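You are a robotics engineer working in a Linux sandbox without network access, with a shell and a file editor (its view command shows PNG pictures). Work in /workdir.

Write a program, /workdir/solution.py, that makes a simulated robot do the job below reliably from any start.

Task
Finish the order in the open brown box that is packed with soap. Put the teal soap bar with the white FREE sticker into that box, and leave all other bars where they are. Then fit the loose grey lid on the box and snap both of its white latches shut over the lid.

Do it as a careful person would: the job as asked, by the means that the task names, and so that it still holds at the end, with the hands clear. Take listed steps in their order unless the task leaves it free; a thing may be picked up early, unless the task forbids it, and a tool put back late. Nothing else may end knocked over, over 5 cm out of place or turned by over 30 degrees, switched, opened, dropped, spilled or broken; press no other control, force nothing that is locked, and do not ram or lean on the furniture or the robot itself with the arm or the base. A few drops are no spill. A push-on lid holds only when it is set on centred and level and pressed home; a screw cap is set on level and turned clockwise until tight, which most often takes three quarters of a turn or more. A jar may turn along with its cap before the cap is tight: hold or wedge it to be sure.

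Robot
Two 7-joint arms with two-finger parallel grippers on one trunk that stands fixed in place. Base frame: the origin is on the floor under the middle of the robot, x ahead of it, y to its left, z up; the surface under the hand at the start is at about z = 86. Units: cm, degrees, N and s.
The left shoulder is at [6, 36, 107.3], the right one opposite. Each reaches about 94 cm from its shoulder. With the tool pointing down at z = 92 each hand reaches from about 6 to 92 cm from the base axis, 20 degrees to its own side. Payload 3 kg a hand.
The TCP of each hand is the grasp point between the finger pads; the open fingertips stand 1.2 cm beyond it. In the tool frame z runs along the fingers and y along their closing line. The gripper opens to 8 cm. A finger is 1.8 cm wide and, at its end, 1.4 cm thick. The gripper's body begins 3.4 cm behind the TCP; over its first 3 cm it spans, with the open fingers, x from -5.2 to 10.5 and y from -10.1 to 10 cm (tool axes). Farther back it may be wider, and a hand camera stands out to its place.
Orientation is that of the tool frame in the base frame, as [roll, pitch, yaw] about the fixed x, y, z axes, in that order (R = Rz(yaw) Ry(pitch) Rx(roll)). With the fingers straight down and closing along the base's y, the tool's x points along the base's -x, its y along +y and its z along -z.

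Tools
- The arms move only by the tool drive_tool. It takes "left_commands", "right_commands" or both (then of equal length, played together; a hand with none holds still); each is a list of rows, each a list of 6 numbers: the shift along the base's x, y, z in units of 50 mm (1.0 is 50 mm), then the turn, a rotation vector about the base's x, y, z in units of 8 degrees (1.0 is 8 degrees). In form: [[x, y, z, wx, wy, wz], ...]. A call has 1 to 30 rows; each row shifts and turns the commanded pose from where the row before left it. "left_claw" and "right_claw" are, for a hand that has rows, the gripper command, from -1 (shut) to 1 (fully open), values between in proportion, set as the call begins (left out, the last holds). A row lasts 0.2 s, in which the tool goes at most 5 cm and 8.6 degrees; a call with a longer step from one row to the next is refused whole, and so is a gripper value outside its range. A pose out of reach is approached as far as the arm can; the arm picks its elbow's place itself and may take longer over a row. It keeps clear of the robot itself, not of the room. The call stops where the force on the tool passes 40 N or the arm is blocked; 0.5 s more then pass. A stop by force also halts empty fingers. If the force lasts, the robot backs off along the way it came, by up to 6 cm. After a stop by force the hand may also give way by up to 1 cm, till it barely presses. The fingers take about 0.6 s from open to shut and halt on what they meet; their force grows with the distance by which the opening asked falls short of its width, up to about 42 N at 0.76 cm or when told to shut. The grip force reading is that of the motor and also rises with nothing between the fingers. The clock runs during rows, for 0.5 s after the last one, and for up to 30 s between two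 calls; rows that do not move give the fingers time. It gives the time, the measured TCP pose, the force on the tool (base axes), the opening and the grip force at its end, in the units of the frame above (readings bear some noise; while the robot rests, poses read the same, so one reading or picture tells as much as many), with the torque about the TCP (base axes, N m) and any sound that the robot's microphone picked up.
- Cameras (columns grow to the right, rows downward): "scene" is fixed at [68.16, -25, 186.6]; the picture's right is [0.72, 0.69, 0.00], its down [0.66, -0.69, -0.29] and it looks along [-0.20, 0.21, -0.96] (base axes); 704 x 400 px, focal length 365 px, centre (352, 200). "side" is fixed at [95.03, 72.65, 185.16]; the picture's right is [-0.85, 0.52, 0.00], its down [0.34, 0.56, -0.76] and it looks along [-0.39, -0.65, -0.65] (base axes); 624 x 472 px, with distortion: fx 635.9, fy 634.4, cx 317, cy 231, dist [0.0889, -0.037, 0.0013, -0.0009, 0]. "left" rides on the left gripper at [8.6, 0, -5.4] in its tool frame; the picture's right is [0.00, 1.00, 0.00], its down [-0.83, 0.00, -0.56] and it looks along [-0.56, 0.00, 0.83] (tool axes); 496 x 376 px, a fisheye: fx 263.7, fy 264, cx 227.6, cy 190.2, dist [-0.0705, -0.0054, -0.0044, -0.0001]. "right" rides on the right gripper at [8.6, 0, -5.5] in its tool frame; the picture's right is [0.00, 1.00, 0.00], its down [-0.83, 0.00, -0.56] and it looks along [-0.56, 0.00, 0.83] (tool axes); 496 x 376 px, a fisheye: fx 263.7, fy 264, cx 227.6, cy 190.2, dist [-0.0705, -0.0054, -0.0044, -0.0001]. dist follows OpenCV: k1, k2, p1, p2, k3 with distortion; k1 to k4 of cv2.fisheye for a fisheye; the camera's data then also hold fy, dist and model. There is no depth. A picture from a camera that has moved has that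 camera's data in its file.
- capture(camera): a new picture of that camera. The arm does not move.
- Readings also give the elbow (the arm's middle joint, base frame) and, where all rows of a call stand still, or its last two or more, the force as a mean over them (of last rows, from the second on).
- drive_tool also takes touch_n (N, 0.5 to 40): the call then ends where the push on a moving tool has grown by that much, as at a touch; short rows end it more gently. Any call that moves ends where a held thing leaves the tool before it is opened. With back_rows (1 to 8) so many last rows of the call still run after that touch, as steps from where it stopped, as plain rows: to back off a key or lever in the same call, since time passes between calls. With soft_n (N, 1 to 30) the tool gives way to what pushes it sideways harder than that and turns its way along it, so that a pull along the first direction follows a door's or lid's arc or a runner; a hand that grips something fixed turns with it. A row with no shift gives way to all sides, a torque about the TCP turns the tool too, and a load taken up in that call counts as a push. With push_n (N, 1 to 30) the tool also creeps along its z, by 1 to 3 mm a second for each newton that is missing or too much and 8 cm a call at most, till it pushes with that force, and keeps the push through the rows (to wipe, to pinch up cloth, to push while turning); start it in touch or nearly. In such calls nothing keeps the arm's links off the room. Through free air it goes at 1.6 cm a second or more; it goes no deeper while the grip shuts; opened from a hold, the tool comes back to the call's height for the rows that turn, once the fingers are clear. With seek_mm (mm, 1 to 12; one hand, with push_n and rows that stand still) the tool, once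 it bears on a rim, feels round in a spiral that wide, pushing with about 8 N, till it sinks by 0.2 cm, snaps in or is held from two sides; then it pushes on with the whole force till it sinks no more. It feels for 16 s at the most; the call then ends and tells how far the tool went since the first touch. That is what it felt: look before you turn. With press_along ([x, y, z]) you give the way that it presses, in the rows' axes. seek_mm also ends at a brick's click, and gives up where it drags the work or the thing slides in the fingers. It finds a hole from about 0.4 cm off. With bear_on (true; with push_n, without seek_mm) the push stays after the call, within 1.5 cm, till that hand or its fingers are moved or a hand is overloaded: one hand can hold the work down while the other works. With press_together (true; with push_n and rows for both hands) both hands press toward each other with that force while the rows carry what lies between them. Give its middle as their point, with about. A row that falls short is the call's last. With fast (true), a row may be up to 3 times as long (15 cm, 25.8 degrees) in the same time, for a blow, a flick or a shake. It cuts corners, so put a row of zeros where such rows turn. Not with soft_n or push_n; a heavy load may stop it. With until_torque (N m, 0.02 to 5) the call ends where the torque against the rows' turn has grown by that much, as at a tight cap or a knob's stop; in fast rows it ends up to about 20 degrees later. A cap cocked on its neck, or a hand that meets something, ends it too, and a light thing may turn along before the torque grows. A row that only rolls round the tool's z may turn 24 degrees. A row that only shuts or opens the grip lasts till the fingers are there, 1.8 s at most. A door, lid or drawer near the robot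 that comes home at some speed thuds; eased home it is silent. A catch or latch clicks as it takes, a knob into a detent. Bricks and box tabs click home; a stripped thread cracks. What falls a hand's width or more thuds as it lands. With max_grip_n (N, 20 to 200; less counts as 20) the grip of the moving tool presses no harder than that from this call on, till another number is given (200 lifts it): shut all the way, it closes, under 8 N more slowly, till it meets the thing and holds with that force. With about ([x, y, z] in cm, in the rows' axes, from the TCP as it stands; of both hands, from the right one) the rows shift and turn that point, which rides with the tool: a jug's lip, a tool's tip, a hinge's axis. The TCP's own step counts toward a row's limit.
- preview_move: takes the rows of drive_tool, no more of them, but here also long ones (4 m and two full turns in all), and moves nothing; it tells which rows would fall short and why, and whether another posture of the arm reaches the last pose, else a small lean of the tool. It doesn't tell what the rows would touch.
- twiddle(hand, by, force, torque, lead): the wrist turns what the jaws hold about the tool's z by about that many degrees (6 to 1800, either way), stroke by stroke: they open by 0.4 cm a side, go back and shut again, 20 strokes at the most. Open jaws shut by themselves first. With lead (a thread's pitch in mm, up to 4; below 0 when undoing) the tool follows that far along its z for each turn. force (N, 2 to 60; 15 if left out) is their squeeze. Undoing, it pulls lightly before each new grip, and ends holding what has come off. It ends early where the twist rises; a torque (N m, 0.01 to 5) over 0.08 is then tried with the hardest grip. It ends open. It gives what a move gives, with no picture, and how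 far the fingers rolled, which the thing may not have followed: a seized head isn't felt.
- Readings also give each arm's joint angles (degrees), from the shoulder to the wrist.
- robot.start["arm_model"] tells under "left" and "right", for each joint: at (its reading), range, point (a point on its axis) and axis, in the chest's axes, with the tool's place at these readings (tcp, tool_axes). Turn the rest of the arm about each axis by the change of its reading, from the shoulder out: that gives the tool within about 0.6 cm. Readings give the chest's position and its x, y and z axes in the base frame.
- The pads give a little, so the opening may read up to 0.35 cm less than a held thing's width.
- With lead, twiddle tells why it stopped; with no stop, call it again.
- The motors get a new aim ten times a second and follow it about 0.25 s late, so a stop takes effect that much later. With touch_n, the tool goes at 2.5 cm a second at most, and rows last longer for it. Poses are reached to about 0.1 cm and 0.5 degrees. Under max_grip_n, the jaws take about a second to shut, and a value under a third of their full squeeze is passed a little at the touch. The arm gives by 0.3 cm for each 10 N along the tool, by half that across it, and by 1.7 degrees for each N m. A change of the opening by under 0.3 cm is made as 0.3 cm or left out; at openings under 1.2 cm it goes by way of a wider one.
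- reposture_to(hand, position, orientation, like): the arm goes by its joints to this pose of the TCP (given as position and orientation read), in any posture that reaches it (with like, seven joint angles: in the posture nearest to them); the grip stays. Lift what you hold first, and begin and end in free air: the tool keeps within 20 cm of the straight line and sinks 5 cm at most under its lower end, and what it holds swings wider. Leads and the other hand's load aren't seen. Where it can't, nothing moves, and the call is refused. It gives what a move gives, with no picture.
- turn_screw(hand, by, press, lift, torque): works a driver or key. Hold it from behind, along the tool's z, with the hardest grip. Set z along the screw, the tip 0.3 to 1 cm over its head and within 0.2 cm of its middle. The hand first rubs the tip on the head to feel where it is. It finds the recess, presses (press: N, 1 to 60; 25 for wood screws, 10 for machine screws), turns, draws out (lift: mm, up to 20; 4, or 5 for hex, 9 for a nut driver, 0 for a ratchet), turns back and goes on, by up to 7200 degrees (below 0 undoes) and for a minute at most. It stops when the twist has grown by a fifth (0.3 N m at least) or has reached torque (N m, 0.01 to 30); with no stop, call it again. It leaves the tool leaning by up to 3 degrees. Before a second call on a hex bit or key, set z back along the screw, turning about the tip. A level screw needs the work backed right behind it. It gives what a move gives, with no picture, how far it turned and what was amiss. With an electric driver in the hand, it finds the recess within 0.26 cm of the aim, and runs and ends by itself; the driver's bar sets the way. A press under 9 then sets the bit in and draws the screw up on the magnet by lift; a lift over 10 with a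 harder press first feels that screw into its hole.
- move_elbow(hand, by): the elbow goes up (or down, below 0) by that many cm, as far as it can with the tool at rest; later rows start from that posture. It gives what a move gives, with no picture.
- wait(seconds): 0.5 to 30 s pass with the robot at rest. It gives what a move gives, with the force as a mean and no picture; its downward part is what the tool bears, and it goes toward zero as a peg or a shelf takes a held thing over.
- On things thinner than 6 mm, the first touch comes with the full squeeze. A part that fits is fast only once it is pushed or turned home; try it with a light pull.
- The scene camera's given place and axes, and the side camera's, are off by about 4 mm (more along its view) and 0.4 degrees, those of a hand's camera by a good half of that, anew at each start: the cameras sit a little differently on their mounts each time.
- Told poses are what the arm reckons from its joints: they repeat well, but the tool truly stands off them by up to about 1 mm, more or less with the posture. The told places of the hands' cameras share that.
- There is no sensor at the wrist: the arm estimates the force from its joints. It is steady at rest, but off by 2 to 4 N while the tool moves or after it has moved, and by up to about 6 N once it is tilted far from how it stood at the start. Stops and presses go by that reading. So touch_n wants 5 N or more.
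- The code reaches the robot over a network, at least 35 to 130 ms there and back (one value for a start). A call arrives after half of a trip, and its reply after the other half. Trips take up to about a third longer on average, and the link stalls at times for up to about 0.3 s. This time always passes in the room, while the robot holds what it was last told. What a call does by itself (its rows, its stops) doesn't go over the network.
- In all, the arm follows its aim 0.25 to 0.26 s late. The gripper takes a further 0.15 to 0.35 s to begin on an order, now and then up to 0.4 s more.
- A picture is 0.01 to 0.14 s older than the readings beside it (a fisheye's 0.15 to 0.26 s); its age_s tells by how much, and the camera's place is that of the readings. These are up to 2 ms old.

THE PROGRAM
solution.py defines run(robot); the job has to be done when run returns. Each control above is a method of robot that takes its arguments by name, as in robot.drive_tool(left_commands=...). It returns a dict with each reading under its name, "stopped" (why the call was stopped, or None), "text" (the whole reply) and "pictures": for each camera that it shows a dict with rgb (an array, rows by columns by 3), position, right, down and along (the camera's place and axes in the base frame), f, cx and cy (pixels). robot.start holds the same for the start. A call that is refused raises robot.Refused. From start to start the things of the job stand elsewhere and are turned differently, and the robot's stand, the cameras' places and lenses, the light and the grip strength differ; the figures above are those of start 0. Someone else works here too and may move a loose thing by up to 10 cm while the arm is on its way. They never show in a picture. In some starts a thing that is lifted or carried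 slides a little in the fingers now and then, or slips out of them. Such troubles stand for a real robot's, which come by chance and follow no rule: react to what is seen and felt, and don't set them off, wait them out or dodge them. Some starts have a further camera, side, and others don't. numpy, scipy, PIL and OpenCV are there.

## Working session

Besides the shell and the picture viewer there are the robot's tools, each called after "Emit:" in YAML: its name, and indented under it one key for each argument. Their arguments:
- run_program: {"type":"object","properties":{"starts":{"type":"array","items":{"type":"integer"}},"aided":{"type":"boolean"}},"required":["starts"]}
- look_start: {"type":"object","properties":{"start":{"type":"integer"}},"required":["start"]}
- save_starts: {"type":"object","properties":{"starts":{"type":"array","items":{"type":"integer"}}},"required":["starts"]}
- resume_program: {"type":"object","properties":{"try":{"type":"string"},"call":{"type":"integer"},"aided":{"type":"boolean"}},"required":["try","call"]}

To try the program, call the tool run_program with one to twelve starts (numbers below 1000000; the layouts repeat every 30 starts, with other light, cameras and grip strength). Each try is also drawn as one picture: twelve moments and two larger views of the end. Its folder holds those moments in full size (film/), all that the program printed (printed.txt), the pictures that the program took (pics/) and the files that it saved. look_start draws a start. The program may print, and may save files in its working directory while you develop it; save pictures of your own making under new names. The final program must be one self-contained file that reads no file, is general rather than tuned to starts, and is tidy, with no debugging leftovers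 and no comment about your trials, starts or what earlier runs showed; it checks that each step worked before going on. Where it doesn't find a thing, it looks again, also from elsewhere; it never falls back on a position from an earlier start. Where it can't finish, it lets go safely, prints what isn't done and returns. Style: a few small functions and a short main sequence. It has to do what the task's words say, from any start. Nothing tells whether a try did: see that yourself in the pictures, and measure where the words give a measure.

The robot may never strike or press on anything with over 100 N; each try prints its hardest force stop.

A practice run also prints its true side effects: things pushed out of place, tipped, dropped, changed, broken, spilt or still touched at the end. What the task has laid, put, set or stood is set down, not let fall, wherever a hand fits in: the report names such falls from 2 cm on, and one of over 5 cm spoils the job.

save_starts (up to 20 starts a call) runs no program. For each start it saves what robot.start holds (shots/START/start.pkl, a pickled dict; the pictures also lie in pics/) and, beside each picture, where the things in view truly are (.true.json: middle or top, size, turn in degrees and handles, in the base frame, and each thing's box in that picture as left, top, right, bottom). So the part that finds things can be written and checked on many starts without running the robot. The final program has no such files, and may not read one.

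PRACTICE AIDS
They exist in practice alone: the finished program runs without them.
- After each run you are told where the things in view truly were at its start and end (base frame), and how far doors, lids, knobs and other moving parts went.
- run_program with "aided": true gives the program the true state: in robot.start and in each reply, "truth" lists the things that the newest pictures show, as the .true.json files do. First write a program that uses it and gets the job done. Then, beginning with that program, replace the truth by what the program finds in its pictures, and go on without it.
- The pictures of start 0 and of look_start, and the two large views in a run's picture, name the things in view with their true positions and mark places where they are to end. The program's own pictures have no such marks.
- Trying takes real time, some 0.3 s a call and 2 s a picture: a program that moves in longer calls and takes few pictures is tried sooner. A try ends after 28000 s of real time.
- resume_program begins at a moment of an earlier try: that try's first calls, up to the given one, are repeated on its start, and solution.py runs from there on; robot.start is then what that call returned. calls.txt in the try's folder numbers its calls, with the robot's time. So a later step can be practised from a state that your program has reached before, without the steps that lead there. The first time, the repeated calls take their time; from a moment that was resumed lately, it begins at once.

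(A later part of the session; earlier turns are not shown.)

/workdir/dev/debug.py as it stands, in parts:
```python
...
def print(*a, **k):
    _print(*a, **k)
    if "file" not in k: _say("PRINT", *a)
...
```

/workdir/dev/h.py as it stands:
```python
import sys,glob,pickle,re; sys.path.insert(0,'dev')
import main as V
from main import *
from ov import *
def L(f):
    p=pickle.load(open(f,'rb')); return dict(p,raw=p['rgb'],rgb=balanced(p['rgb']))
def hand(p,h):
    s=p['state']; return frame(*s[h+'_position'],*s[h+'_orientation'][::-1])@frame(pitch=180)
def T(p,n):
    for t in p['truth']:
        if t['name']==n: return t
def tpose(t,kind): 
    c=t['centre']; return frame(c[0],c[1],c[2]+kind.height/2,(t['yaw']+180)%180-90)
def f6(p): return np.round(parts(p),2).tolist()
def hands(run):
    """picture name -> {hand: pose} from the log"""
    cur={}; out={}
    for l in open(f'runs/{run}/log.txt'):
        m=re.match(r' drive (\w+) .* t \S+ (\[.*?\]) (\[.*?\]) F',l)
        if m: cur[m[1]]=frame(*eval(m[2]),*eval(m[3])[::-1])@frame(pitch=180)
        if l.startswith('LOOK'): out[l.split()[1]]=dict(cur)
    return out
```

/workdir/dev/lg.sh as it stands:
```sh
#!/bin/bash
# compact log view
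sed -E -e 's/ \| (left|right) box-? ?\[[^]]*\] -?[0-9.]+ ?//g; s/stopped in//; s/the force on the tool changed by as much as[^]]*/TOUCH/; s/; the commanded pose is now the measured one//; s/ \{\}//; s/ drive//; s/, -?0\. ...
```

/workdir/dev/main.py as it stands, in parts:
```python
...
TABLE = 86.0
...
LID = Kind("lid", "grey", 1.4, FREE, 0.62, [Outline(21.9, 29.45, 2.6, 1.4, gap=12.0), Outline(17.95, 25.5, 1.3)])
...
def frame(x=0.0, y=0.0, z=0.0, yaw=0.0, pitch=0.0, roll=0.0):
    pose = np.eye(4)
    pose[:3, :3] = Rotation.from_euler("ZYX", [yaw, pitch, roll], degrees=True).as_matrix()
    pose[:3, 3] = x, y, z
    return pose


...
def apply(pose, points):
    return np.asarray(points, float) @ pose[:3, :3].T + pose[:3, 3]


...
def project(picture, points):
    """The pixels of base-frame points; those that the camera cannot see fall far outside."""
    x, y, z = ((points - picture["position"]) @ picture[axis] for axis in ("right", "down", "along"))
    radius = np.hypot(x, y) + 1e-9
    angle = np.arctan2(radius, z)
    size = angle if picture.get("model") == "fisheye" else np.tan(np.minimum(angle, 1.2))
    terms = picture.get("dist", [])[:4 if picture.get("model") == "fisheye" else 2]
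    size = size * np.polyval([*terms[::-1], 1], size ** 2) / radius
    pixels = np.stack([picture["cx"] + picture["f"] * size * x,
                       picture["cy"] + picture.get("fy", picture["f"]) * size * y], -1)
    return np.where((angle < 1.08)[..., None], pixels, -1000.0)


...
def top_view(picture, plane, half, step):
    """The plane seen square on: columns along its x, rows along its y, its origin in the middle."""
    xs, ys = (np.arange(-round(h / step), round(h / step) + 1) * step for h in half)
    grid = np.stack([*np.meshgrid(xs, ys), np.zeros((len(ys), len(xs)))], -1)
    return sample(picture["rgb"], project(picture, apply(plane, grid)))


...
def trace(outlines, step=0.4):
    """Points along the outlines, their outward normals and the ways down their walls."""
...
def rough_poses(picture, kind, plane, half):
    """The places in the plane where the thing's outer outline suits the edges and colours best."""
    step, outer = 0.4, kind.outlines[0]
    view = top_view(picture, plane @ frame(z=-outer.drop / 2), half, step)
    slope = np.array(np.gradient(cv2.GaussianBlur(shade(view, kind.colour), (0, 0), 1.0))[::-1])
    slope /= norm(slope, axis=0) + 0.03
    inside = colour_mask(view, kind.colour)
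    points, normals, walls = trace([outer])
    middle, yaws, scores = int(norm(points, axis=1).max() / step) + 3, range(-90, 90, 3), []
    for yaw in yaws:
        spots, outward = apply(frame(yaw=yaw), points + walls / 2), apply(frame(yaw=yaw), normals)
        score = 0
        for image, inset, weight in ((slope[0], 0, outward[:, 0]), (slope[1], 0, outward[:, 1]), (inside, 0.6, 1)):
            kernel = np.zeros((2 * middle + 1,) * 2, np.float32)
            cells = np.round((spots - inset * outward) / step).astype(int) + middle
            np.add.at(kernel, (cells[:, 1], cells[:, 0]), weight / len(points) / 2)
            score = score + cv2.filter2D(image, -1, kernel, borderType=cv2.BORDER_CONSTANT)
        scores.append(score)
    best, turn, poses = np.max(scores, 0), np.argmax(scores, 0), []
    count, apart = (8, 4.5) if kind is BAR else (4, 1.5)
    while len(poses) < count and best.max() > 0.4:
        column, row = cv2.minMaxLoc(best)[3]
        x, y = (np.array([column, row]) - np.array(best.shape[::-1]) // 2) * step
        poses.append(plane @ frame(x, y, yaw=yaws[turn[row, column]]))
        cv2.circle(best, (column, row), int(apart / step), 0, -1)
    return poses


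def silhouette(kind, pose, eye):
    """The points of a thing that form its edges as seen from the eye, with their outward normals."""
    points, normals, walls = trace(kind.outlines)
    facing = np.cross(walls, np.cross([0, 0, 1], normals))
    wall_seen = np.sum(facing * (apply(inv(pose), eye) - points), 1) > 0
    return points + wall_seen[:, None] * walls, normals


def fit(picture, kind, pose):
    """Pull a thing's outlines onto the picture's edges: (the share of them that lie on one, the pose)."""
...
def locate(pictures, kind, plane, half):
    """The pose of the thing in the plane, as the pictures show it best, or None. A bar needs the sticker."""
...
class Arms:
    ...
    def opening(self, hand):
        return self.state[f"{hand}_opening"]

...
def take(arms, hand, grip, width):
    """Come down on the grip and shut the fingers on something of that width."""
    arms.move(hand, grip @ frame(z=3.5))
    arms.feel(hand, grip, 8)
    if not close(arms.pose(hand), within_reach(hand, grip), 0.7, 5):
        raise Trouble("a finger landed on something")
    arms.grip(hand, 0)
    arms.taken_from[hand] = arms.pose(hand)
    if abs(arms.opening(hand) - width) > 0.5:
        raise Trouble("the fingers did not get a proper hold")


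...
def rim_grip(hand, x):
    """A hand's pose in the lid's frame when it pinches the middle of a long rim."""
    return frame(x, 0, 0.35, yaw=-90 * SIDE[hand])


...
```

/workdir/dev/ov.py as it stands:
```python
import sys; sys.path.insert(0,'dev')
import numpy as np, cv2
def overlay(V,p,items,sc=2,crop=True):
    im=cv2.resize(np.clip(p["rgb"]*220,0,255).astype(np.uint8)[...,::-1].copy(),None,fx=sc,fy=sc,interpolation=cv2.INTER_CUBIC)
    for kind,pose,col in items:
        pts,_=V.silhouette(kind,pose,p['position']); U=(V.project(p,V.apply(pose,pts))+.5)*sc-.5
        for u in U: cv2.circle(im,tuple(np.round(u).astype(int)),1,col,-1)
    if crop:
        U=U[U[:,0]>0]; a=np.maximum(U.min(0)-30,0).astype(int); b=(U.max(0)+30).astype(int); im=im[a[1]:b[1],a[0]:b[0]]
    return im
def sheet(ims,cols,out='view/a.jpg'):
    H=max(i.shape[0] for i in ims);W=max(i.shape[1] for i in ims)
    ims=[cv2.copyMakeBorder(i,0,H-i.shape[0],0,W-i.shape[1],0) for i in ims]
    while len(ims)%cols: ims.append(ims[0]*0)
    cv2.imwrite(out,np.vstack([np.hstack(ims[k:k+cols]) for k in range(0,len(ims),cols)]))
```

```bash
cd /workdir && cat > /tmp/t1.py <<'E'
import sys; sys.path.insert(0,'dev')
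from h import *
from PIL import Image
ims=[]
plane=frame(60,5,TABLE+LID.height)
for f in ['06_left','07_right','08_scene']:
    p=L(f'runs/015_start6/{f}.pkl')
    for r in rough_poses(p,LID,plane,(45,55)):
        s,q=fit(p,LID,r); print(f,f6(r),round(s,2),f6(q))
    s,q=fit(p,LID,frame(39,-10,87.4)); print(f,'from truth',round(s,2),f6(q))
    im=np.zeros((400,p['raw'].shape[1],3),np.uint8); im[:p['raw'].shape[0]]=p['raw']; ims.append(im)
Image.fromarray(np.hstack(ims)).save('/tmp/v.png')
E
python3 /tmp/t1.py
```

```text
06_left [40.4, -9.8, 87.4, 0.0, 0.0, 0.0] 0.59 [40.77, -10.68, 87.03, 0.0, -0.1, -1.39]
06_left [40.4, -11.4, 87.4, 0.0, 0.0, 0.0] 0.52 [40.68, -10.8, 87.29, 0.55, -2.58, -3.84]
06_left [40.0, -8.6, 87.4, 6.0, 0.0, 0.0] 0.33 [39.95, -9.64, 87.48, 5.45, 1.25, -0.73]
06_left [40.0, -12.6, 87.4, -3.0, 0.0, 0.0] 0.26 [40.21, -11.73, 87.6, -5.78, 2.32, 3.02]
06_left from truth 0.9 [39.09, -10.06, 87.95, -0.09, -0.15, 0.15]
07_right [40.4, -10.2, 87.4, 0.0, 0.0, 0.0] 0.47 [39.92, -9.59, 88.75, -0.8, -1.65, -8.31]
07_right [40.0, -9.0, 87.4, 3.0, 0.0, 0.0] 0.68 [39.04, -9.41, 89.41, 3.02, -6.28, -6.2]
07_right [40.0, -11.4, 87.4, 0.0, 0.0, 0.0] 0.55 [39.21, -10.6, 89.31, 2.74, -3.2, -6.13]
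07_right [40.4, -7.8, 87.4, 3.0, 0.0, 0.0] 0.27 [40.25, -9.58, 87.78, 2.77, 0.32, 5.53]
07_right from truth 0.85 [38.82, -10.1, 87.51, 0.07, -1.03, 0.75]
08_scene [64.8, -9.8, 87.4, 3.0, 0.0, 0.0] 0.55 [64.09, -10.44, 88.55, 2.71, 2.91, 1.91]
08_scene [64.8, -12.6, 87.4, 3.0, 0.0, 0.0] 0.43 [64.17, -13.33, 88.1, 2.76, 0.12, 3.46]
08_scene [63.6, -10.6, 87.4, -6.0, 0.0, 0.0] 0.45 [63.51, -10.57, 90.28, 0.28, -2.53, -4.46]
08_scene [62.4, -12.2, 87.4, 3.0, 0.0, 0.0] 0.29 [62.18, -12.22, 90.38, 9.81, -0.9, 1.17]
08_scene from truth 0.26 [39.22, -10.53, 91.47, 0.26, 0.49, 2.22]
```

View /tmp/v.png

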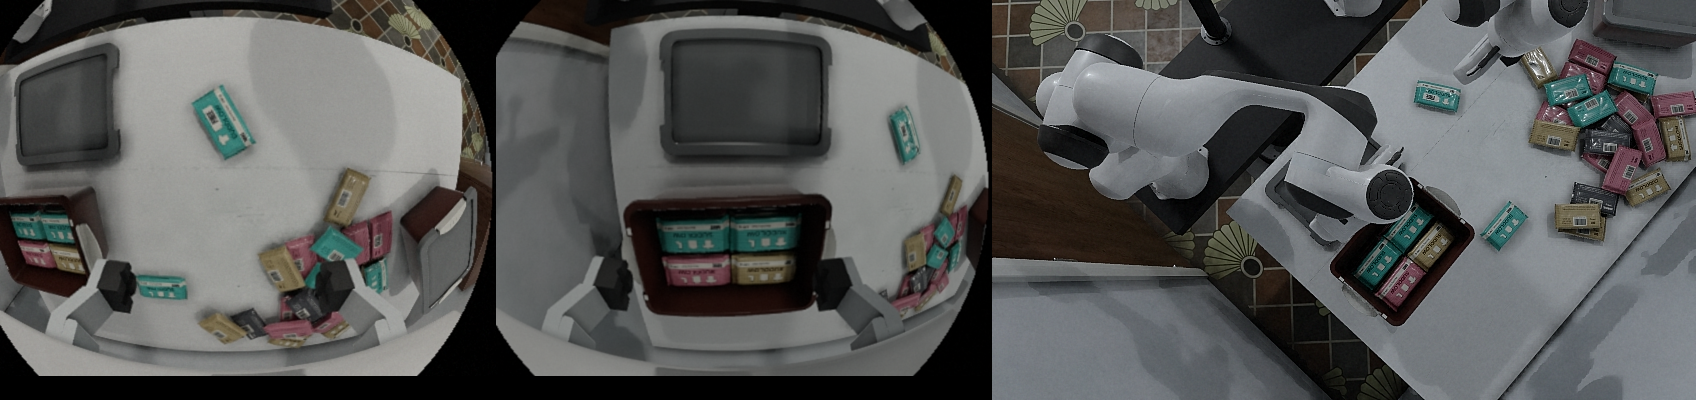

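```bash
cd /workdir && nproc && cat > /tmp/t2.py <<'E'
import sys; sys.path.insert(0,'dev')
from h import *
import importlib.util, multiprocessing as mp, os
cv2.setNumThreads(1)
src=open('dev/main.py').read()
def variant(s):
    m=type(sys)('m'); exec(s,m.__dict__); return m
A=variant(src)
B=variant(src.replace("trace([outer])","trace(kind.outlines)"))
def job(f):
    p=L(f); t=T(p,'lid') or next((t for t in p['truth'] if t['name'].startswith('lid')),None)
    if not t or t['centre'][2]>87: return
    h=f.split('_')[-1][:-4]
    if h=='scene': return
    tp=tpose(t,LID)
    pts=project(p,apply(tp,trace(LID.outlines[:1])[0]))
    vis=np.mean((pts[:,0]>5)&(pts[:,0]<490)&(pts[:,1]>5)&(pts[:,1]<370))
    if vis<0.8: return
    out=[]
    for M in (A,B):
        q=M.locate([p],M.LID,frame(60,5,87.4),(45,55))
        out.append(None if q is None else round(float(norm((q-tp)[:2,3])),2))
    return f,round(float(norm(p['position']-tp[:3,3]))),out
fs=[f for f in sorted(glob.glob('runs/01[1256]_*/*.pkl'))]
with mp.Pool() as P: R=[r for r in P.map(job,fs,4) if r]
pickle.dump(R,open('/tmp/R.pkl','wb'))
for k in (0,1):
    e=[r[2][k] for r in R]; print(k,len(e),'none',sum(x is None for x in e),'far',sum(x is not None and x>1.3 for x in e))
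for r in R:
    if (r[2][0] is None)!=(r[2][1] is None) or any(x and x>1.3 for x in r[2]): print(r)
E
OMP_NUM_THREADS=1 timeout 570 python3 /tmp/t2.py
```

```text
2
0 0 none 0 far 0
1 0 none 0 far 0
```

```bash
cd /workdir && python3 - <<'E'
import pickle
p=pickle.load(open('runs/016_start47/26_left.pkl','rb'))
for t in p['truth']:
    if t['name']!='soap bar': print(t)
E
```

```text
{'name': 'stickered soap bar', 'centre': [71.1, -4.6, 95.7], 'size': [11.5, 6.1, 2.1], 'yaw': -88.0, 'tilt': 0, 'foot_top_z': [94.7, 96.8]}
{'name': 'storage box', 'centre': [73.7, -8.3, 93.0], 'size': [28.7, 21.1, 14.0], 'yaw': -88.0, 'tilt': 0, 'foot_top_z': [86.0, 100.0]}
{'name': 'left box-one latch', 'centre': [73.1, 6.6, 98.2], 'handles': [[73.0, 8.0, 98.0]], 'moves': 'turns', 'axis': [-1.0, -0.04, 0.0], 'pivot': [73.1, 6.0, 99.1], 'now': 170.0, 'shut_open': [0.0, 170.0]}
{'name': 'right box-one latch', 'centre': [74.2, -23.1, 98.2], 'handles': [[74.3, -24.6, 98.0]], 'moves': 'turns', 'axis': [1.0, 0.04, 0.0], 'pivot': [74.2, -22.5, 99.1], 'now': 170.0, 'shut_open': [0.0, 170.0]}
{'name': 'box lid', 'centre': [49.0, -5.0, 86.7], 'size': [29.8, 22.2, 1.4], 'yaw': -90.0, 'tilt': 0, 'foot_top_z': [86.0, 87.4]}
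```

```bash
cd /workdir && sed -i "s/t=T(p,'lid') or .*/t=T(p,'box lid')/" /tmp/t2.py && sed -i "s#runs/01\[1256\]_#runs/01[256]_#" /tmp/t2.py && OMP_NUM_THREADS=1 python3 /tmp/t2.py
```

```text
0 182 none 11 far 2
1 182 none 0 far 1
('runs/012_start66/01_left.pkl', 55, [0.38, 1.4])
('runs/012_start66/08_left.pkl', 55, [None, 0.4])
('runs/012_start66/13_right.pkl', 53, [None, 0.52])
('runs/012_start66/16_left.pkl', 55, [None, 0.45])
('runs/012_start68/09_right.pkl', 43, [None, 0.41])
('runs/012_start68/19_left.pkl', 55, [None, 0.41])
('runs/012_start76/08_left.pkl', 55, [None, 0.35])
('runs/012_start76/28_left.pkl', 55, [1.39, 0.38])
('runs/012_start76/35_left.pkl', 55, [1.42, 0.45])
('runs/015_start6/01_left.pkl', 55, [None, 0.12])
('runs/015_start6/02_right.pkl', 43, [None, 0.17])
('runs/015_start6/06_left.pkl', 55, [None, 0.11])
('runs/015_start6/07_right.pkl', 43, [None, 0.21])
('runs/016_start76/08_left.pkl', 55, [None, 0.36])
```

```bash
cd /workdir && python3 - <<'E'
s=open('dev/main.py').read()
def rep(a,b):
    global s
    assert s.count(a)==1,a
    s=s.replace(a,b)
rep('''    """The places in the plane where the thing's outer outline suits the edges and colours best."""
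    step, outer = 0.4, kind.outlines[0]
    view = top_view(picture, plane @ frame(z=-outer.drop / 2), half, step)''','''    """The places in the plane where the thing's outlines suit the edges and colours best."""
    step = 0.4
    view = top_view(picture, plane @ frame(z=-kind.outlines[0].drop / 2), half, step)''')
rep("trace([outer])","trace(kind.outlines)")
rep("frame(x, 0, 0.35, yaw","frame(x, 0, 0.5, yaw")
rep('''    if abs(arms.opening(hand) - width) > 0.5:''','''    if arms.state["stopped"] or abs(arms.opening(hand) - width) > 0.5:''')
open('dev/main.py','w').write(s)
E
cat dev/main.py dev/debug.py > solution.py; python3 -c "import solution" ; rm -f log.txt; cat dev/sm.py
```

```text
import sys,re,glob
for run in sys.argv[1:]:
    out=[]; last=None
    for l in open(run+'/log.txt'):
        if l.startswith('  measure'): out.append(l.split()[1][0]+l.split()[2][1:])
        elif 'heard' in l:
            m=re.search(r"n=(\d+).*? t \S+ \[.*?, .*?, (.*?)\].*heard: (\w+)",l); out.append(f"{m[3]}(n{m[1]},z{m[2]})")
        elif l.startswith('PRINT') and 'Done' not in l: out.append('!'+l[6:].strip()[:45])
        elif re.search("touch_n': 15.*changed by",l): out.append('T'+re.search(r't \S+ \[.*?, .*?, (.*?)\]',l)[1])
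        if 'locate' in l and 'None' in l: out.append('no'+l.split()[1])
        if 'passed its' in l: out.append('FORCE')
    print(run.split('_')[-1][5:],*out)
```

Emit:
run_program:
  starts: [107,137,115,128,140,149,101,112,159,174]

```text
start 107: the program ran to its end; ended at 179 s after 93 calls; force stops 0; side effects: none; picture: runs/017_start107/film.png
truly, at the start (base frame, cm): stickered soap bar middle [77.7, 27.1, 87.0], turned -40.0 degrees; storage box middle [73.7, -8.3, 93.0], turned -88.0 degrees; left box-one latch middle [73.1, 6.6, 98.2], turned to 170.0 degrees (shut 0.0, open 170.0); right box-one latch middle [74.2, -23.1, 98.2], turned to 170.0 degrees (shut 0.0, open 170.0); soap bar middle [71.6, -14.0, 93.6], turned -87.0 degrees; soap bar middle [71.0, -14.1, 91.5], turned -88.0 degrees; soap bar middle [70.6, -14.2, 89.4], turned -88.0 degrees; soap bar middle [78.9, -13.7, 93.7], turned -86.0 degrees; box lid middle [49.0, -5.0, 86.7], turned -90.0 degrees; soap bar middle [71.2, -2.4, 93.6], turned -88.0 degrees; soap bar middle [78.5, -13.9, 91.6], turned -87.0 degrees; soap bar middle [70.5, -2.5, 91.5], turned -88.0 degrees; soap bar middle [78.1, -14.0, 89.5], turned -87.0 degrees
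truly, at the end (base frame, cm): stickered soap bar middle [71.0, -3.7, 95.7], turned -88.0 degrees; storage box middle [73.7, -8.3, 93.0], turned -88.0 degrees; left box-one latch middle [73.1, 5.5, 100.1], turned to -0.0 degrees (shut 0.0, open 170.0); right box-one latch middle [74.2, -22.1, 100.1], turned to -0.0 degrees (shut 0.0, open 170.0); box lid middle [73.7, -8.3, 99.6], turned -88.0 degrees; soap bar middle [71.6, -14.0, 93.6], turned -87.0 degrees; soap bar middle [71.2, -2.4, 93.6], turned -88.0 degrees; soap bar middle [78.8, -13.7, 93.6], turned -87.0 degrees; soap bar middle [78.4, -2.0, 93.6], turned -89.0 degrees; soap bar middle [71.0, -14.1, 91.5], turned -88.0 degrees; soap bar middle [70.5, -2.5, 91.5], turned -88.0 degrees; soap bar middle [78.4, -13.9, 91.5], turned -87.0 degrees; soap bar middle [78.0, -2.2, 91.5], turned -88.0 degrees; soap bar middle [78.0, -14.0, 89.4], turned -87.0 degrees; soap bar middle [77.6, -2.3, 89.4], turned -89.0 degrees; soap bar middle [77.5, -13.9, 87.3], turned -87.0 degrees
truly, parts that move: left box-one latch turns from 0 (shut) to 170 (open) degrees: 170 at the start, -0 to 170 on the way, -0 at the end; right box-one latch turns from 0 (shut) to 170 (open) degrees: 170 at the start, -0 to 170 on the way, -0 at the end
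Done.

start 137: the program ran to its end; ended at 175 s after 90 calls; force stops 0; side effects: none; picture: runs/017_start137/film.png
truly, at the start (base frame, cm): stickered soap bar middle [77.7, 27.1, 87.0], turned -40.0 degrees; storage box middle [73.7, -8.3, 93.0], turned -88.0 degrees; left box-one latch middle [73.1, 6.6, 98.2], turned to 170.0 degrees (shut 0.0, open 170.0); right box-one latch middle [74.2, -23.1, 98.2], turned to 170.0 degrees (shut 0.0, open 170.0); soap bar middle [71.2, -2.4, 93.6], turned -88.0 degrees
truly, at the end (base frame, cm): stickered soap bar middle [71.0, -4.0, 95.7], turned -88.0 degrees; storage box middle [73.7, -8.3, 93.0], turned -88.0 degrees; left box-one latch middle [73.1, 5.5, 100.1], turned to -0.0 degrees (shut 0.0, open 170.0); right box-one latch middle [74.2, -22.1, 100.1], turned to -0.0 degrees (shut 0.0, open 170.0); box lid middle [73.7, -8.3, 99.6], turned -88.0 degrees; soap bar middle [71.6, -14.0, 93.6], turned -87.0 degrees; soap bar middle [71.2, -2.4, 93.6], turned -88.0 degrees; soap bar middle [78.8, -13.7, 93.6], turned -87.0 degrees; soap bar middle [78.4, -2.0, 93.6], turned -89.0 degrees; soap bar middle [71.0, -14.1, 91.5], turned -88.0 degrees; soap bar middle [70.5, -2.5, 91.5], turned -88.0 degrees; soap bar middle [78.4, -13.9, 91.5], turned -87.0 degrees; soap bar middle [78.0, -2.2, 91.5], turned -88.0 degrees; soap bar middle [70.6, -14.2, 89.4], turned -88.0 degrees; soap bar middle [78.0, -14.0, 89.4], turned -87.0 degrees; soap bar middle [70.2, -14.2, 87.3], turned -88.0 degrees
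truly, parts that move: left box-one latch turns from 0 (shut) to 170 (open) degrees: 170 at the start, -0 to 170 on the way, -0 at the end; right box-one latch turns from 0 (shut) to 170 (open) degrees: 170 at the start, -0 to 170 on the way, -0 at the end
Done.

start 115: the program ran to its end; ended at 496 s after 257 calls; force stops 0; side effects: none; picture: runs/017_start115/film.png
truly, at the start (base frame, cm): stickered soap bar middle [48.3, 31.5, 87.0], turned 149.0 degrees; storage box middle [68.7, -8.3, 93.0], turned -88.0 degrees; left box-one latch middle [68.1, 6.6, 98.2], turned to 170.0 degrees (shut 0.0, open 170.0); right box-one latch middle [69.2, -23.1, 98.2], turned to 170.0 degrees (shut 0.0, open 170.0); soap bar middle [66.2, -2.4, 93.6], turned -88.0 degrees; soap bar middle [65.5, -2.5, 91.5], turned -88.0 degrees; soap bar middle [73.4, -2.0, 93.7], turned -89.0 degrees; soap bar middle [65.1, -2.6, 89.4], turned -88.0 degrees; soap bar middle [73.0, -2.2, 91.6], turned -89.0 degrees; soap bar middle [64.8, -2.6, 87.3], turned -88.0 degrees; soap bar middle [72.6, -2.2, 89.5], turned -90.0 degrees; soap bar middle [66.6, -13.9, 93.6], turned -87.0 degrees; soap bar middle [72.2, -2.3, 87.4], turned -89.0 degrees; soap bar middle [66.0, -14.1, 91.5], turned -88.0 degrees; soap bar middle [83.8, 14.7, 87.0], turned -89.0 degrees; box lid middle [44.0, -5.0, 86.7], turned -90.0 degrees
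truly, at the end (base frame, cm): stickered soap bar middle [66.0, -3.5, 95.7], turned 92.0 degrees; storage box middle [68.7, -8.3, 93.0], turned -88.0 degrees; left box-one latch middle [68.2, 5.5, 100.1], turned to -0.0 degrees (shut 0.0, open 170.0); right box-one latch middle [69.2, -22.1, 100.1], turned to -0.0 degrees (shut 0.0, open 170.0); box lid middle [68.7, -8.3, 99.6], turned -88.0 degrees; soap bar middle [66.6, -14.0, 93.6], turned -87.0 degrees; soap bar middle [66.2, -2.4, 93.6], turned -88.0 degrees; soap bar middle [73.8, -13.8, 93.6], turned -87.0 degrees; soap bar middle [73.3, -2.0, 93.6], turned -89.0 degrees; soap bar middle [66.0, -14.1, 91.5], turned -88.0 degrees; soap bar middle [65.5, -2.5, 91.5], turned -88.0 degrees; soap bar middle [73.4, -13.9, 91.5], turned -87.0 degrees; soap bar middle [72.9, -2.2, 91.5], turned -88.0 degrees; soap bar middle [65.6, -14.2, 89.4], turned -88.0 degrees; soap bar middle [65.1, -2.6, 89.4], turned -88.0 degrees; soap bar middle [73.0, -14.0, 89.4], turned -87.0 degrees
truly, parts that move: left box-one latch turns from 0 (shut) to 170 (open) degrees: 170 at the start, -0 to 170 on the way, -0 at the end; right box-one latch turns from 0 (shut) to 170 (open) degrees: 170 at the start, -0 to 170 on the way, -0 at the end
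pack_bar: the bar is not where it was seen
pack_bar: the bar is not where it was seen
pack_bar: the bar is not where it was seen
pack_bar: the bar is not where it was seen
pack_bar: the bar is not where it was seen
Done.

start 128: the program ran to its end; ended at 362 s after 176 calls; force stops 0; side effects: none; picture: runs/017_start128/film.png
truly, at the start (base frame, cm): stickered soap bar middle [51.5, 33.3, 87.0], turned -101.0 degrees; storage box middle [63.7, -13.2, 93.0], turned -88.0 degrees; left box-one latch middle [63.1, 1.6, 98.2], turned to 170.0 degrees (shut 0.0, open 170.0); right box-one latch middle [64.2, -28.1, 98.2], turned to 170.0 degrees (shut 0.0, open 170.0); soap bar middle [61.6, -18.9, 93.6], turned -87.0 degrees; soap bar middle [61.0, -19.1, 91.5], turned -88.0 degrees; soap bar middle [68.9, -18.7, 93.7], turned -86.0 degrees; soap bar middle [60.6, -19.2, 89.4], turned -88.0 degrees; soap bar middle [68.5, -18.9, 91.6], turned -87.0 degrees; soap bar middle [61.2, -7.3, 93.6], turned -88.0 degrees; soap bar middle [60.2, -19.2, 87.3], turned -88.0 degrees; soap bar middle [68.1, -19.0, 89.5], turned -87.0 degrees; soap bar middle [60.5, -7.5, 91.5], turned -88.0 degrees; soap bar middle [68.4, -7.0, 93.7], turned -89.0 degrees; soap bar middle [67.6, -18.9, 87.4], turned -86.0 degrees; soap bar middle [60.1, -7.6, 89.4], turned -88.0 degrees
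truly, at the end (base frame, cm): stickered soap bar middle [61.0, -9.2, 95.7], turned -88.0 degrees; storage box middle [63.7, -13.2, 93.0], turned -88.0 degrees; left box-one latch middle [63.1, 0.6, 100.1], turned to -0.0 degrees (shut 0.0, open 170.0); right box-one latch middle [64.2, -27.0, 100.1], turned to -0.0 degrees (shut 0.0, open 170.0); box lid middle [63.7, -13.2, 99.6], turned -88.0 degrees; soap bar middle [61.2, -7.3, 93.6], turned -88.0 degrees; soap bar middle [61.6, -18.9, 93.6], turned -87.0 degrees; soap bar middle [68.4, -7.0, 93.6], turned -89.0 degrees; soap bar middle [68.8, -18.7, 93.6], turned -87.0 degrees; soap bar middle [60.5, -7.5, 91.5], turned -88.0 degrees; soap bar middle [61.0, -19.1, 91.5], turned -88.0 degrees; soap bar middle [68.0, -7.2, 91.5], turned -88.0 degrees; soap bar middle [68.4, -18.9, 91.5], turned -87.0 degrees; soap bar middle [67.6, -7.2, 89.4], turned -89.0 degrees; soap bar middle [68.0, -18.9, 89.4], turned -87.0 degrees; soap bar middle [67.1, -7.3, 87.3], turned -89.0 degrees
truly, parts that move: left box-one latch turns from 0 (shut) to 170 (open) degrees: 170 at the start, -0 to 170 on the way, -0 at the end; right box-one latch turns from 0 (shut) to 170 (open) degrees: 170 at the start, -0 to 170 on the way, -0 at the end
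pack_bar: what the left hand held slipped out
pack_bar: what the left hand held slipped out
pack_bar: what the left hand held slipped out
Done.

start 140: the program ran to its end; ended at 180 s after 90 calls; force stops 0; side effects: none; picture: runs/017_start140/film.png
truly, at the start (base frame, cm): stickered soap bar middle [44.9, 33.1, 87.0], turned -144.0 degrees; storage box middle [63.7, -13.2, 93.0], turned -88.0 degrees; left box-one latch middle [63.1, 1.6, 98.2], turned to 170.0 degrees (shut 0.0, open 170.0); right box-one latch middle [64.2, -28.1, 98.2], turned to 170.0 degrees (shut 0.0, open 170.0); soap bar middle [61.6, -18.9, 93.6], turned -87.0 degrees; soap bar middle [61.0, -19.1, 91.5], turned -88.0 degrees; soap bar middle [60.6, -19.2, 89.4], turned -88.0 degrees; soap bar middle [68.9, -18.7, 93.7], turned -86.0 degrees; soap bar middle [61.2, -7.3, 93.6], turned -88.0 degrees; soap bar middle [68.5, -18.9, 91.6], turned -87.0 degrees; soap bar middle [60.2, -19.2, 87.3], turned -88.0 degrees; soap bar middle [60.5, -7.5, 91.5], turned -88.0 degrees; soap bar middle [68.1, -19.0, 89.5], turned -87.0 degrees; soap bar middle [68.4, -7.0, 93.7], turned -89.0 degrees; soap bar middle [67.6, -18.9, 87.4], turned -86.0 degrees; box lid middle [39.0, -10.0, 86.7], turned -90.0 degrees
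truly, at the end (base frame, cm): stickered soap bar middle [61.0, -8.8, 95.7], turned -87.0 degrees; storage box middle [63.7, -13.3, 93.0], turned -88.0 degrees; left box-one latch middle [63.2, 0.6, 100.1], turned to -0.0 degrees (shut 0.0, open 170.0); right box-one latch middle [64.2, -27.1, 100.1], turned to -0.0 degrees (shut 0.0, open 170.0); box lid middle [63.7, -13.3, 99.6], turned -87.0 degrees; soap bar middle [61.2, -7.3, 93.6], turned -88.0 degrees; soap bar middle [61.6, -18.9, 93.6], turned -87.0 degrees; soap bar middle [68.8, -18.7, 93.6], turned -87.0 degrees; soap bar middle [68.4, -7.0, 93.6], turned -89.0 degrees; soap bar middle [61.0, -19.1, 91.5], turned -88.0 degrees; soap bar middle [60.5, -7.5, 91.5], turned -88.0 degrees; soap bar middle [68.4, -18.9, 91.5], turned -87.0 degrees; soap bar middle [68.0, -7.2, 91.5], turned -88.0 degrees; soap bar middle [60.6, -19.2, 89.4], turned -88.0 degrees; soap bar middle [68.0, -19.0, 89.4], turned -87.0 degrees; soap bar middle [60.2, -19.2, 87.3], turned -88.0 degrees
truly, parts that move: left box-one latch turns from 0 (shut) to 170 (open) degrees: 170 at the start, -0 to 170 on the way, -0 at the end; right box-one latch turns from 0 (shut) to 170 (open) degrees: 170 at the start, -0 to 170 on the way, -0 at the end
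Done.

start 149: the program ran to its end; ended at 184 s after 91 calls; force stops 0; side effects: none; picture: runs/017_start149/film.png
truly, at the start (base frame, cm): stickered soap bar middle [48.8, 21.5, 87.0], turned -98.0 degrees; storage box middle [68.7, -8.3, 93.0], turned -88.0 degrees; left box-one latch middle [68.1, 6.6, 98.2], turned to 170.0 degrees (shut 0.0, open 170.0); right box-one latch middle [69.2, -23.1, 98.2], turned to 170.0 degrees (shut 0.0, open 170.0); soap bar middle [66.2, -2.4, 93.6], turned -88.0 degrees; soap bar middle [65.5, -2.5, 91.5], turned -88.0 degrees
truly, at the end (base frame, cm): stickered soap bar middle [66.1, -4.4, 95.7], turned -88.0 degrees; storage box middle [68.7, -8.3, 93.0], turned -88.0 degrees; left box-one latch middle [68.2, 5.5, 100.1], turned to -0.0 degrees (shut 0.0, open 170.0); right box-one latch middle [69.2, -22.1, 100.1], turned to -0.0 degrees (shut 0.0, open 170.0); box lid middle [68.7, -8.3, 99.6], turned -88.0 degrees; soap bar middle [66.2, -2.4, 93.6], turned -88.0 degrees; soap bar middle [66.6, -14.0, 93.6], turned -87.0 degrees; soap bar middle [73.8, -13.7, 93.6], turned -87.0 degrees; soap bar middle [73.4, -2.0, 93.6], turned -89.0 degrees; soap bar middle [83.8, 14.7, 87.0], turned -89.0 degrees
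truly, parts that move: left box-one latch turns from 0 (shut) to 170 (open) degrees: 170 at the start, -0 to 170 on the way, -0 at the end; right box-one latch turns from 0 (shut) to 170 (open) degrees: 170 at the start, -0 to 170 on the way, -0 at the end
Done.

start 101: the program ran to its end; ended at 258 s after 126 calls; force stops 0; side effects: none; picture: runs/017_start101/film.png
truly, at the start (base frame, cm): stickered soap bar middle [53.6, 28.4, 87.0], turned 74.0 degrees; storage box middle [68.7, -8.2, 93.0], turned -88.0 degrees; left box-one latch middle [68.1, 6.6, 98.2], turned to 170.0 degrees (shut 0.0, open 170.0); right box-one latch middle [69.2, -23.1, 98.2], turned to 170.0 degrees (shut 0.0, open 170.0); soap bar middle [66.6, -13.9, 93.6], turned -87.0 degrees; soap bar middle [66.0, -14.1, 91.5], turned -88.0 degrees; soap bar middle [65.6, -14.2, 89.4], turned -88.0 degrees; soap bar middle [73.9, -13.7, 93.7], turned -86.0 degrees; soap bar middle [65.2, -14.2, 87.3], turned -88.0 degrees; soap bar middle [66.2, -2.3, 93.6], turned -88.0 degrees; soap bar middle [73.5, -13.9, 91.6], turned -87.0 degrees; box lid middle [44.0, -5.0, 86.7], turned -90.0 degrees
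truly, at the end (base frame, cm): stickered soap bar middle [66.1, -4.5, 95.7], turned 92.0 degrees; storage box middle [68.7, -8.2, 93.0], turned -88.0 degrees; left box-one latch middle [68.1, 5.6, 100.1], turned to -0.0 degrees (shut 0.0, open 170.0); right box-one latch middle [69.2, -22.1, 100.1], turned to -0.0 degrees (shut 0.0, open 170.0); box lid middle [68.7, -8.2, 99.6], turned -87.0 degrees; soap bar middle [66.2, -2.3, 93.6], turned -88.0 degrees; soap bar middle [66.6, -13.9, 93.6], turned -87.0 degrees; soap bar middle [73.4, -2.0, 93.6], turned -89.0 degrees; soap bar middle [73.8, -13.7, 93.6], turned -87.0 degrees; soap bar middle [65.5, -2.5, 91.5], turned -88.0 degrees; soap bar middle [66.0, -14.1, 91.5], turned -88.0 degrees; soap bar middle [73.0, -2.2, 91.5], turned -88.0 degrees; soap bar middle [73.4, -13.9, 91.5], turned -87.0 degrees; soap bar middle [65.6, -14.2, 89.4], turned -88.0 degrees; soap bar middle [83.8, 14.7, 87.0], turned -89.0 degrees
truly, parts that move: left box-one latch turns from 0 (shut) to 170 (open) degrees: 170 at the start, -0 to 170 on the way, -0 at the end; right box-one latch turns from 0 (shut) to 170 (open) degrees: 170 at the start, -0 to 170 on the way, -0 at the end
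pack_bar: what the left hand held slipped out
Done.

start 112: the program ran to its end; ended at 183 s after 92 calls; force stops 0; side effects: none; picture: runs/017_start112/film.png
truly, at the start (base frame, cm): stickered soap bar middle [42.3, 17.0, 87.0], turned 5.0 degrees; storage box middle [63.7, -8.3, 93.0], turned -88.0 degrees; left box-one latch middle [63.1, 6.6, 98.2], turned to 170.0 degrees (shut 0.0, open 170.0); right box-one latch middle [64.2, -23.1, 98.2], turned to 170.0 degrees (shut 0.0, open 170.0); soap bar middle [61.2, -2.4, 93.6], turned -88.0 degrees; soap bar middle [68.4, -2.0, 93.7], turned -89.0 degrees; soap bar middle [60.5, -2.5, 91.5], turned -88.0 degrees; soap bar middle [68.0, -2.2, 91.6], turned -89.0 degrees; soap bar middle [60.1, -2.6, 89.4], turned -88.0 degrees; soap bar middle [78.8, 14.7, 87.0], turned -89.0 degrees; soap bar middle [59.8, -2.6, 87.3], turned -88.0 degrees; soap bar middle [61.6, -13.9, 93.6], turned -87.0 degrees; soap bar middle [73.1, 40.4, 88.4], turned -150.0 degrees; soap bar middle [61.0, -14.1, 91.5], turned -88.0 degrees; soap bar middle [68.9, -13.7, 93.7], turned -86.0 degrees; soap bar middle [60.6, -14.2, 89.4], turned -88.0 degrees
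truly, at the end (base frame, cm): stickered soap bar middle [61.3, -3.1, 95.7], turned -88.0 degrees; storage box middle [63.7, -8.0, 93.0], turned -88.0 degrees; left box-one latch middle [63.1, 5.8, 100.1], turned to -0.0 degrees (shut 0.0, open 170.0); right box-one latch middle [64.2, -21.9, 100.1], turned to -0.0 degrees (shut 0.0, open 170.0); box lid middle [63.7, -8.0, 99.6], turned -88.0 degrees; soap bar middle [61.2, -2.1, 93.6], turned -88.0 degrees; soap bar middle [61.6, -13.7, 93.6], turned -87.0 degrees; soap bar middle [68.4, -1.8, 93.6], turned -89.0 degrees; soap bar middle [68.8, -13.5, 93.6], turned -87.0 degrees; soap bar middle [61.0, -13.9, 91.5], turned -88.0 degrees; soap bar middle [60.5, -2.3, 91.5], turned -88.0 degrees; soap bar middle [68.4, -13.7, 91.5], turned -87.0 degrees; soap bar middle [60.6, -14.0, 89.4], turned -88.0 degrees; soap bar middle [60.1, -2.4, 89.4], turned -88.0 degrees; soap bar middle [78.8, 14.7, 87.0], turned -89.0 degrees
truly, parts that move: left box-one latch turns from 0 (shut) to 170 (open) degrees: 170 at the start, -0 to 170 on the way, -0 at the end; right box-one latch turns from 0 (shut) to 170 (open) degrees: 170 at the start, -0 to 170 on the way, -0 at the end
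Done.

start 159: the program ran to its end; ended at 176 s after 91 calls; force stops 0; side effects: none; picture: runs/017_start159/film.png
truly, at the start (base frame, cm): stickered soap bar middle [39.8, 30.3, 87.0], turned 154.0 degrees; storage box middle [68.7, -13.2, 93.0], turned -88.0 degrees; left box-one latch middle [68.1, 1.6, 98.2], turned to 170.0 degrees (shut 0.0, open 170.0); right box-one latch middle [69.2, -28.1, 98.2], turned to 170.0 degrees (shut 0.0, open 170.0); soap bar middle [66.6, -18.9, 93.6], turned -87.0 degrees; soap bar middle [66.0, -19.1, 91.5], turned -88.0 degrees; soap bar middle [65.6, -19.2, 89.4], turned -88.0 degrees; soap bar middle [73.9, -18.7, 93.7], turned -86.0 degrees; soap bar middle [65.2, -19.2, 87.3], turned -88.0 degrees; soap bar middle [73.5, -18.9, 91.6], turned -87.0 degrees; soap bar middle [66.2, -7.3, 93.6], turned -88.0 degrees; box lid middle [44.0, -10.0, 86.7], turned -90.0 degrees; soap bar middle [73.1, -19.0, 89.5], turned -87.0 degrees; soap bar middle [65.5, -7.5, 91.5], turned -88.0 degrees
truly, at the end (base frame, cm): stickered soap bar middle [66.0, -8.9, 95.7], turned 92.0 degrees; storage box middle [68.7, -13.2, 93.0], turned -88.0 degrees; left box-one latch middle [68.1, 0.6, 100.1], turned to -0.0 degrees (shut 0.0, open 170.0); right box-one latch middle [69.2, -27.1, 100.1], turned to -0.0 degrees (shut 0.0, open 170.0); box lid middle [68.7, -13.2, 99.6], turned -88.0 degrees; soap bar middle [66.2, -7.3, 93.6], turned -88.0 degrees; soap bar middle [66.6, -18.9, 93.6], turned -87.0 degrees; soap bar middle [73.4, -7.0, 93.6], turned -89.0 degrees; soap bar middle [73.8, -18.7, 93.6], turned -87.0 degrees; soap bar middle [65.5, -7.5, 91.5], turned -88.0 degrees; soap bar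 middle [66.0, -19.1, 91.5], turned -88.0 degrees; soap bar middle [73.0, -7.2, 91.5], turned -88.0 degrees; soap bar middle [73.4, -18.9, 91.5], turned -87.0 degrees; soap bar middle [65.6, -19.2, 89.4], turned -88.0 degrees; soap bar middle [73.0, -19.0, 89.4], turned -87.0 degrees; soap bar middle [65.2, -19.1, 87.3], turned -88.0 degrees
truly, parts that move: left box-one latch turns from 0 (shut) to 170 (open) degrees: 170 at the start, -0 to 170 on the way, -0 at the end; right box-one latch turns from 0 (shut) to 170 (open) degrees: 170 at the start, -0 to 170 on the way, -0 at the end
Done.

start 174: the program ran to its end; ended at 178 s after 92 calls; force stops 0; side effects: none; picture: runs/017_start174/film.png
truly, at the start (base frame, cm): stickered soap bar middle [40.0, 27.8, 87.0], turned 25.0 degrees; storage box middle [68.7, -8.3, 93.0], turned -88.0 degrees; left box-one latch middle [68.1, 6.6, 98.2], turned to 170.0 degrees (shut 0.0, open 170.0); right box-one latch middle [69.2, -23.1, 98.2], turned to 170.0 degrees (shut 0.0, open 170.0); soap bar middle [66.6, -13.9, 93.6], turned -87.0 degrees; soap bar middle [66.0, -14.1, 91.5], turned -88.0 degrees; soap bar middle [65.6, -14.2, 89.4], turned -88.0 degrees; soap bar middle [73.9, -13.7, 93.7], turned -86.0 degrees; soap bar middle [66.2, -2.4, 93.6], turned -88.0 degrees; soap bar middle [65.2, -14.2, 87.3], turned -88.0 degrees; soap bar middle [73.5, -13.9, 91.6], turned -87.0 degrees; soap bar middle [65.5, -2.5, 91.5], turned -88.0 degrees; soap bar middle [73.1, -14.0, 89.5], turned -87.0 degrees; soap bar middle [65.1, -2.6, 89.4], turned -88.0 degrees; box lid middle [44.0, -5.0, 86.7], turned -90.0 degrees; soap bar middle [73.4, -2.0, 93.7], turned -89.0 degrees
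truly, at the end (base frame, cm): stickered soap bar middle [66.1, -3.4, 95.7], turned -89.0 degrees; storage box middle [68.7, -8.3, 93.0], turned -88.0 degrees; left box-one latch middle [68.2, 5.5, 100.1], turned to -0.0 degrees (shut 0.0, open 170.0); right box-one latch middle [69.2, -22.1, 100.1], turned to -0.0 degrees (shut 0.0, open 170.0); box lid middle [68.7, -8.3, 99.6], turned -87.0 degrees; soap bar middle [66.6, -13.9, 93.6], turned -87.0 degrees; soap bar middle [66.2, -2.4, 93.6], turned -88.0 degrees; soap bar middle [73.8, -13.8, 93.6], turned -87.0 degrees; soap bar middle [73.3, -2.0, 93.6], turned -89.0 degrees; soap bar middle [66.0, -14.1, 91.5], turned -88.0 degrees; soap bar middle [73.4, -13.9, 91.5], turned -87.0 degrees; soap bar middle [65.6, -14.2, 89.4], turned -88.0 degrees; soap bar middle [65.1, -2.6, 89.4], turned -88.0 degrees; soap bar middle [65.2, -14.2, 87.3], turned -88.0 degrees; soap bar middle [64.8, -2.6, 87.3], turned -88.0 degrees; soap bar middle [83.8, 14.7, 87.0], turned -89.0 degrees
truly, parts that move: left box-one latch turns from 0 (shut) to 170 (open) degrees: 170 at the start, -0 to 170 on the way, -0 at the end; right box-one latch turns from 0 (shut) to 170 (open) degrees: 170 at the start, -0 to 170 on the way, -0 at the end
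Done.
```

```bash
cd /workdir && python3 dev/sm.py runs/017_*; bash dev/lg.sh runs/017_start115/log.txt | cut -c1-130 | sed -n 15,75p
```

```text
101 !pack_bar: what the left hand held slipped out b.00 l.75 l.71 l.70 l.71 snap(n9,z101.06) l.97 click(n7,z102.39) click(n11,z102.13)
107 b.00 l.79 l.78 snap(n9,z100.81) l.00 click(n11,z102.1) click(n7,z102.33)
112 b.00 l.73 l.75 snap(n9,z100.82) l.00 click(n9,z102.1) click(n7,z102.36)
115 !pack_bar: the bar is not where it was seen !pack_bar: the bar is not where it was seen !pack_bar: the bar is not where it was seen !pack_bar: the bar is not where it was seen !pack_bar: the bar is not where it was seen b.00 l.80 l.73 snap(n9,z101.2) l.00 click(n11,z102.18) click(n7,z102.38)
128 !pack_bar: what the left hand held slipped out thud(n10,z98.39) !pack_bar: what the left hand held slipped out !pack_bar: what the left hand held slipped out b.00 l.77 l.73 snap(n9,z101.0) l.00 click(n7,z102.42) click(n11,z102.11)
137 b.00 l.78 l.76 snap(n9,z100.9) l.00 click(n7,z102.32) click(n7,z102.38)
140 b.00 l.78 l.77 snap(n9,z100.76) l.00 click(n7,z102.32) click(n7,z102.44)
149 b.00 l.79 l.75 snap(n9,z100.8) l.99 click(n12,z102.15) click(n7,z102.43)
159 b.00 l.77 l.79 snap(n10,z100.74) l.00 click(n7,z102.26) click(n11,z102.07)
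174 b.00 l.78 l.76 snap(n9,z100.75) l.00 click(n11,z102.1) click(n7,z102.29)
  bar_in_box False -0.06 (0.2s)
LOOK 07_right 
  bar_in_box False -0.06 (0.1s)
 left n=17 t 21.3 [47.96,23.99,123.06] [-180.0,-14.5,-179.8] F [1.1,-0.6,-1.4] op 8.0 el [7.1,35.31,139.89] 
 right n=18 t 25.5 [47.97,-14.0,123.0] [179.7,-15.1,-180.0] F [1.3,-0.5,-0.7] op 8.0 el [10.01,-33.29,139.61] 
LOOK 08_left 
LOOK 09_right 
LOOK 10_scene 
  locate bar [48.25,31.55,88.1,58.63] (5.9s)
 right n=18 t 35.7 [66.28,-24.98,121.09] [-179.5,15.0,-87.5] F [0.9,0.3,-0.6] op 8.0 el [18.7,-34.89,137.39] 
 left n=1 {'left_claw': 1.0} t 36.5 [48.0,23.98,123.04] [-180.0,-14.6,180.0] F [-0.2,1.8,-1.1] op 8.0 el [7.1,35.31,139.89] 
 left n=7 t 38.6 [48.29,31.59,110.98] [-179.8,-0.2,148.5] F [0.1,-0.4,0.1] op 8.0 el [1.5,37.5,139.6] 
 left n=3 t 39.8 [48.22,31.54,102.04] [179.9,-0.2,148.5] F [-0.2,0.6,0.4] op 8.0 el [4.5,36.9,139.9] 
LOOK 11_left 
  locate bar [48.2,31.64,88.1,-121.26] (0.3s)
 left n=3 {'touch_n': 12} t 44.9 [48.22,31.62,92.17] [179.8,0.0,149.0] F [0.0,1.0,-0.3] op 8.0 el [10.91,35.79,139.6] 
LOOK 12_left 
  locate bar [47.19,30.28,88.1,-120.99] (0.6s)
 left n=3 t 46.5 [47.14,30.23,102.06] [-179.8,0.1,149.0] F [-0.8,0.7,-2.3] op 8.0 el [3.5,37.02,139.79] 
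LOOK 13_left 
  locate bar [47.96,31.74,88.1,-121.32] (0.3s)
 left n=1 t 47.8 [48.01,31.82,102.13] [-179.7,0.0,148.5] F [-0.8,0.0,-1.1] op 8.0 el [4.19,37.01,139.9] 
LOOK 14_left 
  locate bar [48.08,31.64,88.1,-121.29] (0.3s)
 left n=3 {'touch_n': 12} t 52.9 [48.06,31.67,92.13] [179.8,0.0,148.5] F [-0.6,0.1,1.2] op 8.0 el [10.71,35.79,139.59] 
LOOK 15_left 
  locate bar [47.2,30.29,88.1,-120.91] (0.3s)
 left n=3 t 54.6 [47.14,30.21,102.03] [179.7,0.1,149.0] F [-0.2,-0.4,-1.9] op 8.0 el [3.42,36.88,139.8] 
LOOK 16_left 
  locate bar [48.02,31.78,88.1,-121.16] (0.5s)
PRINT pack_bar: the bar is not where it was seen
 left n=3 t 56.3 [47.12,30.18,113.04] [179.7,0.1,149.5] F [0.9,0.7,-1.8] op 8.0 el [0.02,37.9,139.29] 
 right n=18 t 60.5 [47.95,-14.02,123.09] [179.8,-14.9,179.9] F [-0.8,-1.0,-0.3] op 8.0 el [9.91,-33.41,139.6] 
 left n=7 t 62.7 [48.06,24.05,123.07] [-179.9,-14.8,179.9] F [-0.8,1.1,-2.0] op 8.0 el [7.3,35.32,139.9] 
LOOK 17_left 
LOOK 18_right 
LOOK 19_scene 
  locate box [68.64,-8.48,100.0,2.2] (6.5s)
 left n=17 t 72.0 [65.05,8.47,121.01] [180.0,14.9,92.0] F [-0.2,0.8,0.8] op 8.0 el [20.31,31.21,136.3] 
LOOK 20_left 
  locate box [68.45,-7.57,100.0,2.23] (0.8s)
 right n=18 t 77.2 [66.32,-25.55,121.15] [-179.7,15.0,-87.7] F [0.6,0.0,0.4] op 8.0 el [18.72,-35.01,137.41] 
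LOOK 21_right 
  locate box [68.88,-8.23,100.0,2.18] (1.0s)
  watch box [68.67,-7.9,100.0,2.21] (20.8s)
LOOK 22_left 
  bar_in_box False 0.26 (0.3s)
LOOK 23_right 
  bar_in_box False -0.10 (0.2s)
 left n=17 t 83.2 [48.01,23.92,123.07] [-180.0,-14.9,-179.9] F [-0.1,2.1,-0.9] op 8.0 el [7.28,35.31,139.9] 
 right n=18 t 87.5 [47.97,-14.05,123.03] [-180.0,-15.1,179.9] F [1.0,-1.4,-2.1] op 8.0 el [10.0,-33.4,139.61] 
LOOK 24_left 
LOOK 25_right 
LOOK 26_scene 
  locate bar [48.25,31.53,88.1,58.66] (6.6s)
 right n=18 t 98.7 [66.37,-25.01,121.07] [-179.8,15.3,-87.6] F [0.2,0.4,0.2] op 8.0 el [18.91,-34.91,137.3] 
 left n=1 {'left_claw': 1.0} t 99.5 [48.0,23.91,123.08] [-180.0,-14.9,180.0] F [-0.3,1.2,-1.1] op 8.0 el [7.28,35.31,139.9] 
 left n=7 t 101.5 [48.33,31.59,110.96] [-179.7,-0.3,148.6] F [-1.4,0.0,0.9] op 8.0 el [1.6,37.5,139.6] 
 left n=3 t 102.8 [48.2,31.52,102.12] [179.9,0.0,148.7] F [-1.3,-0.1,-0.3] op 8.0 el [4.4,37.0,139.9] 
LOOK 27_left 
  locate bar [48.19,31.62,88.1,-121.24] (0.3s)
```

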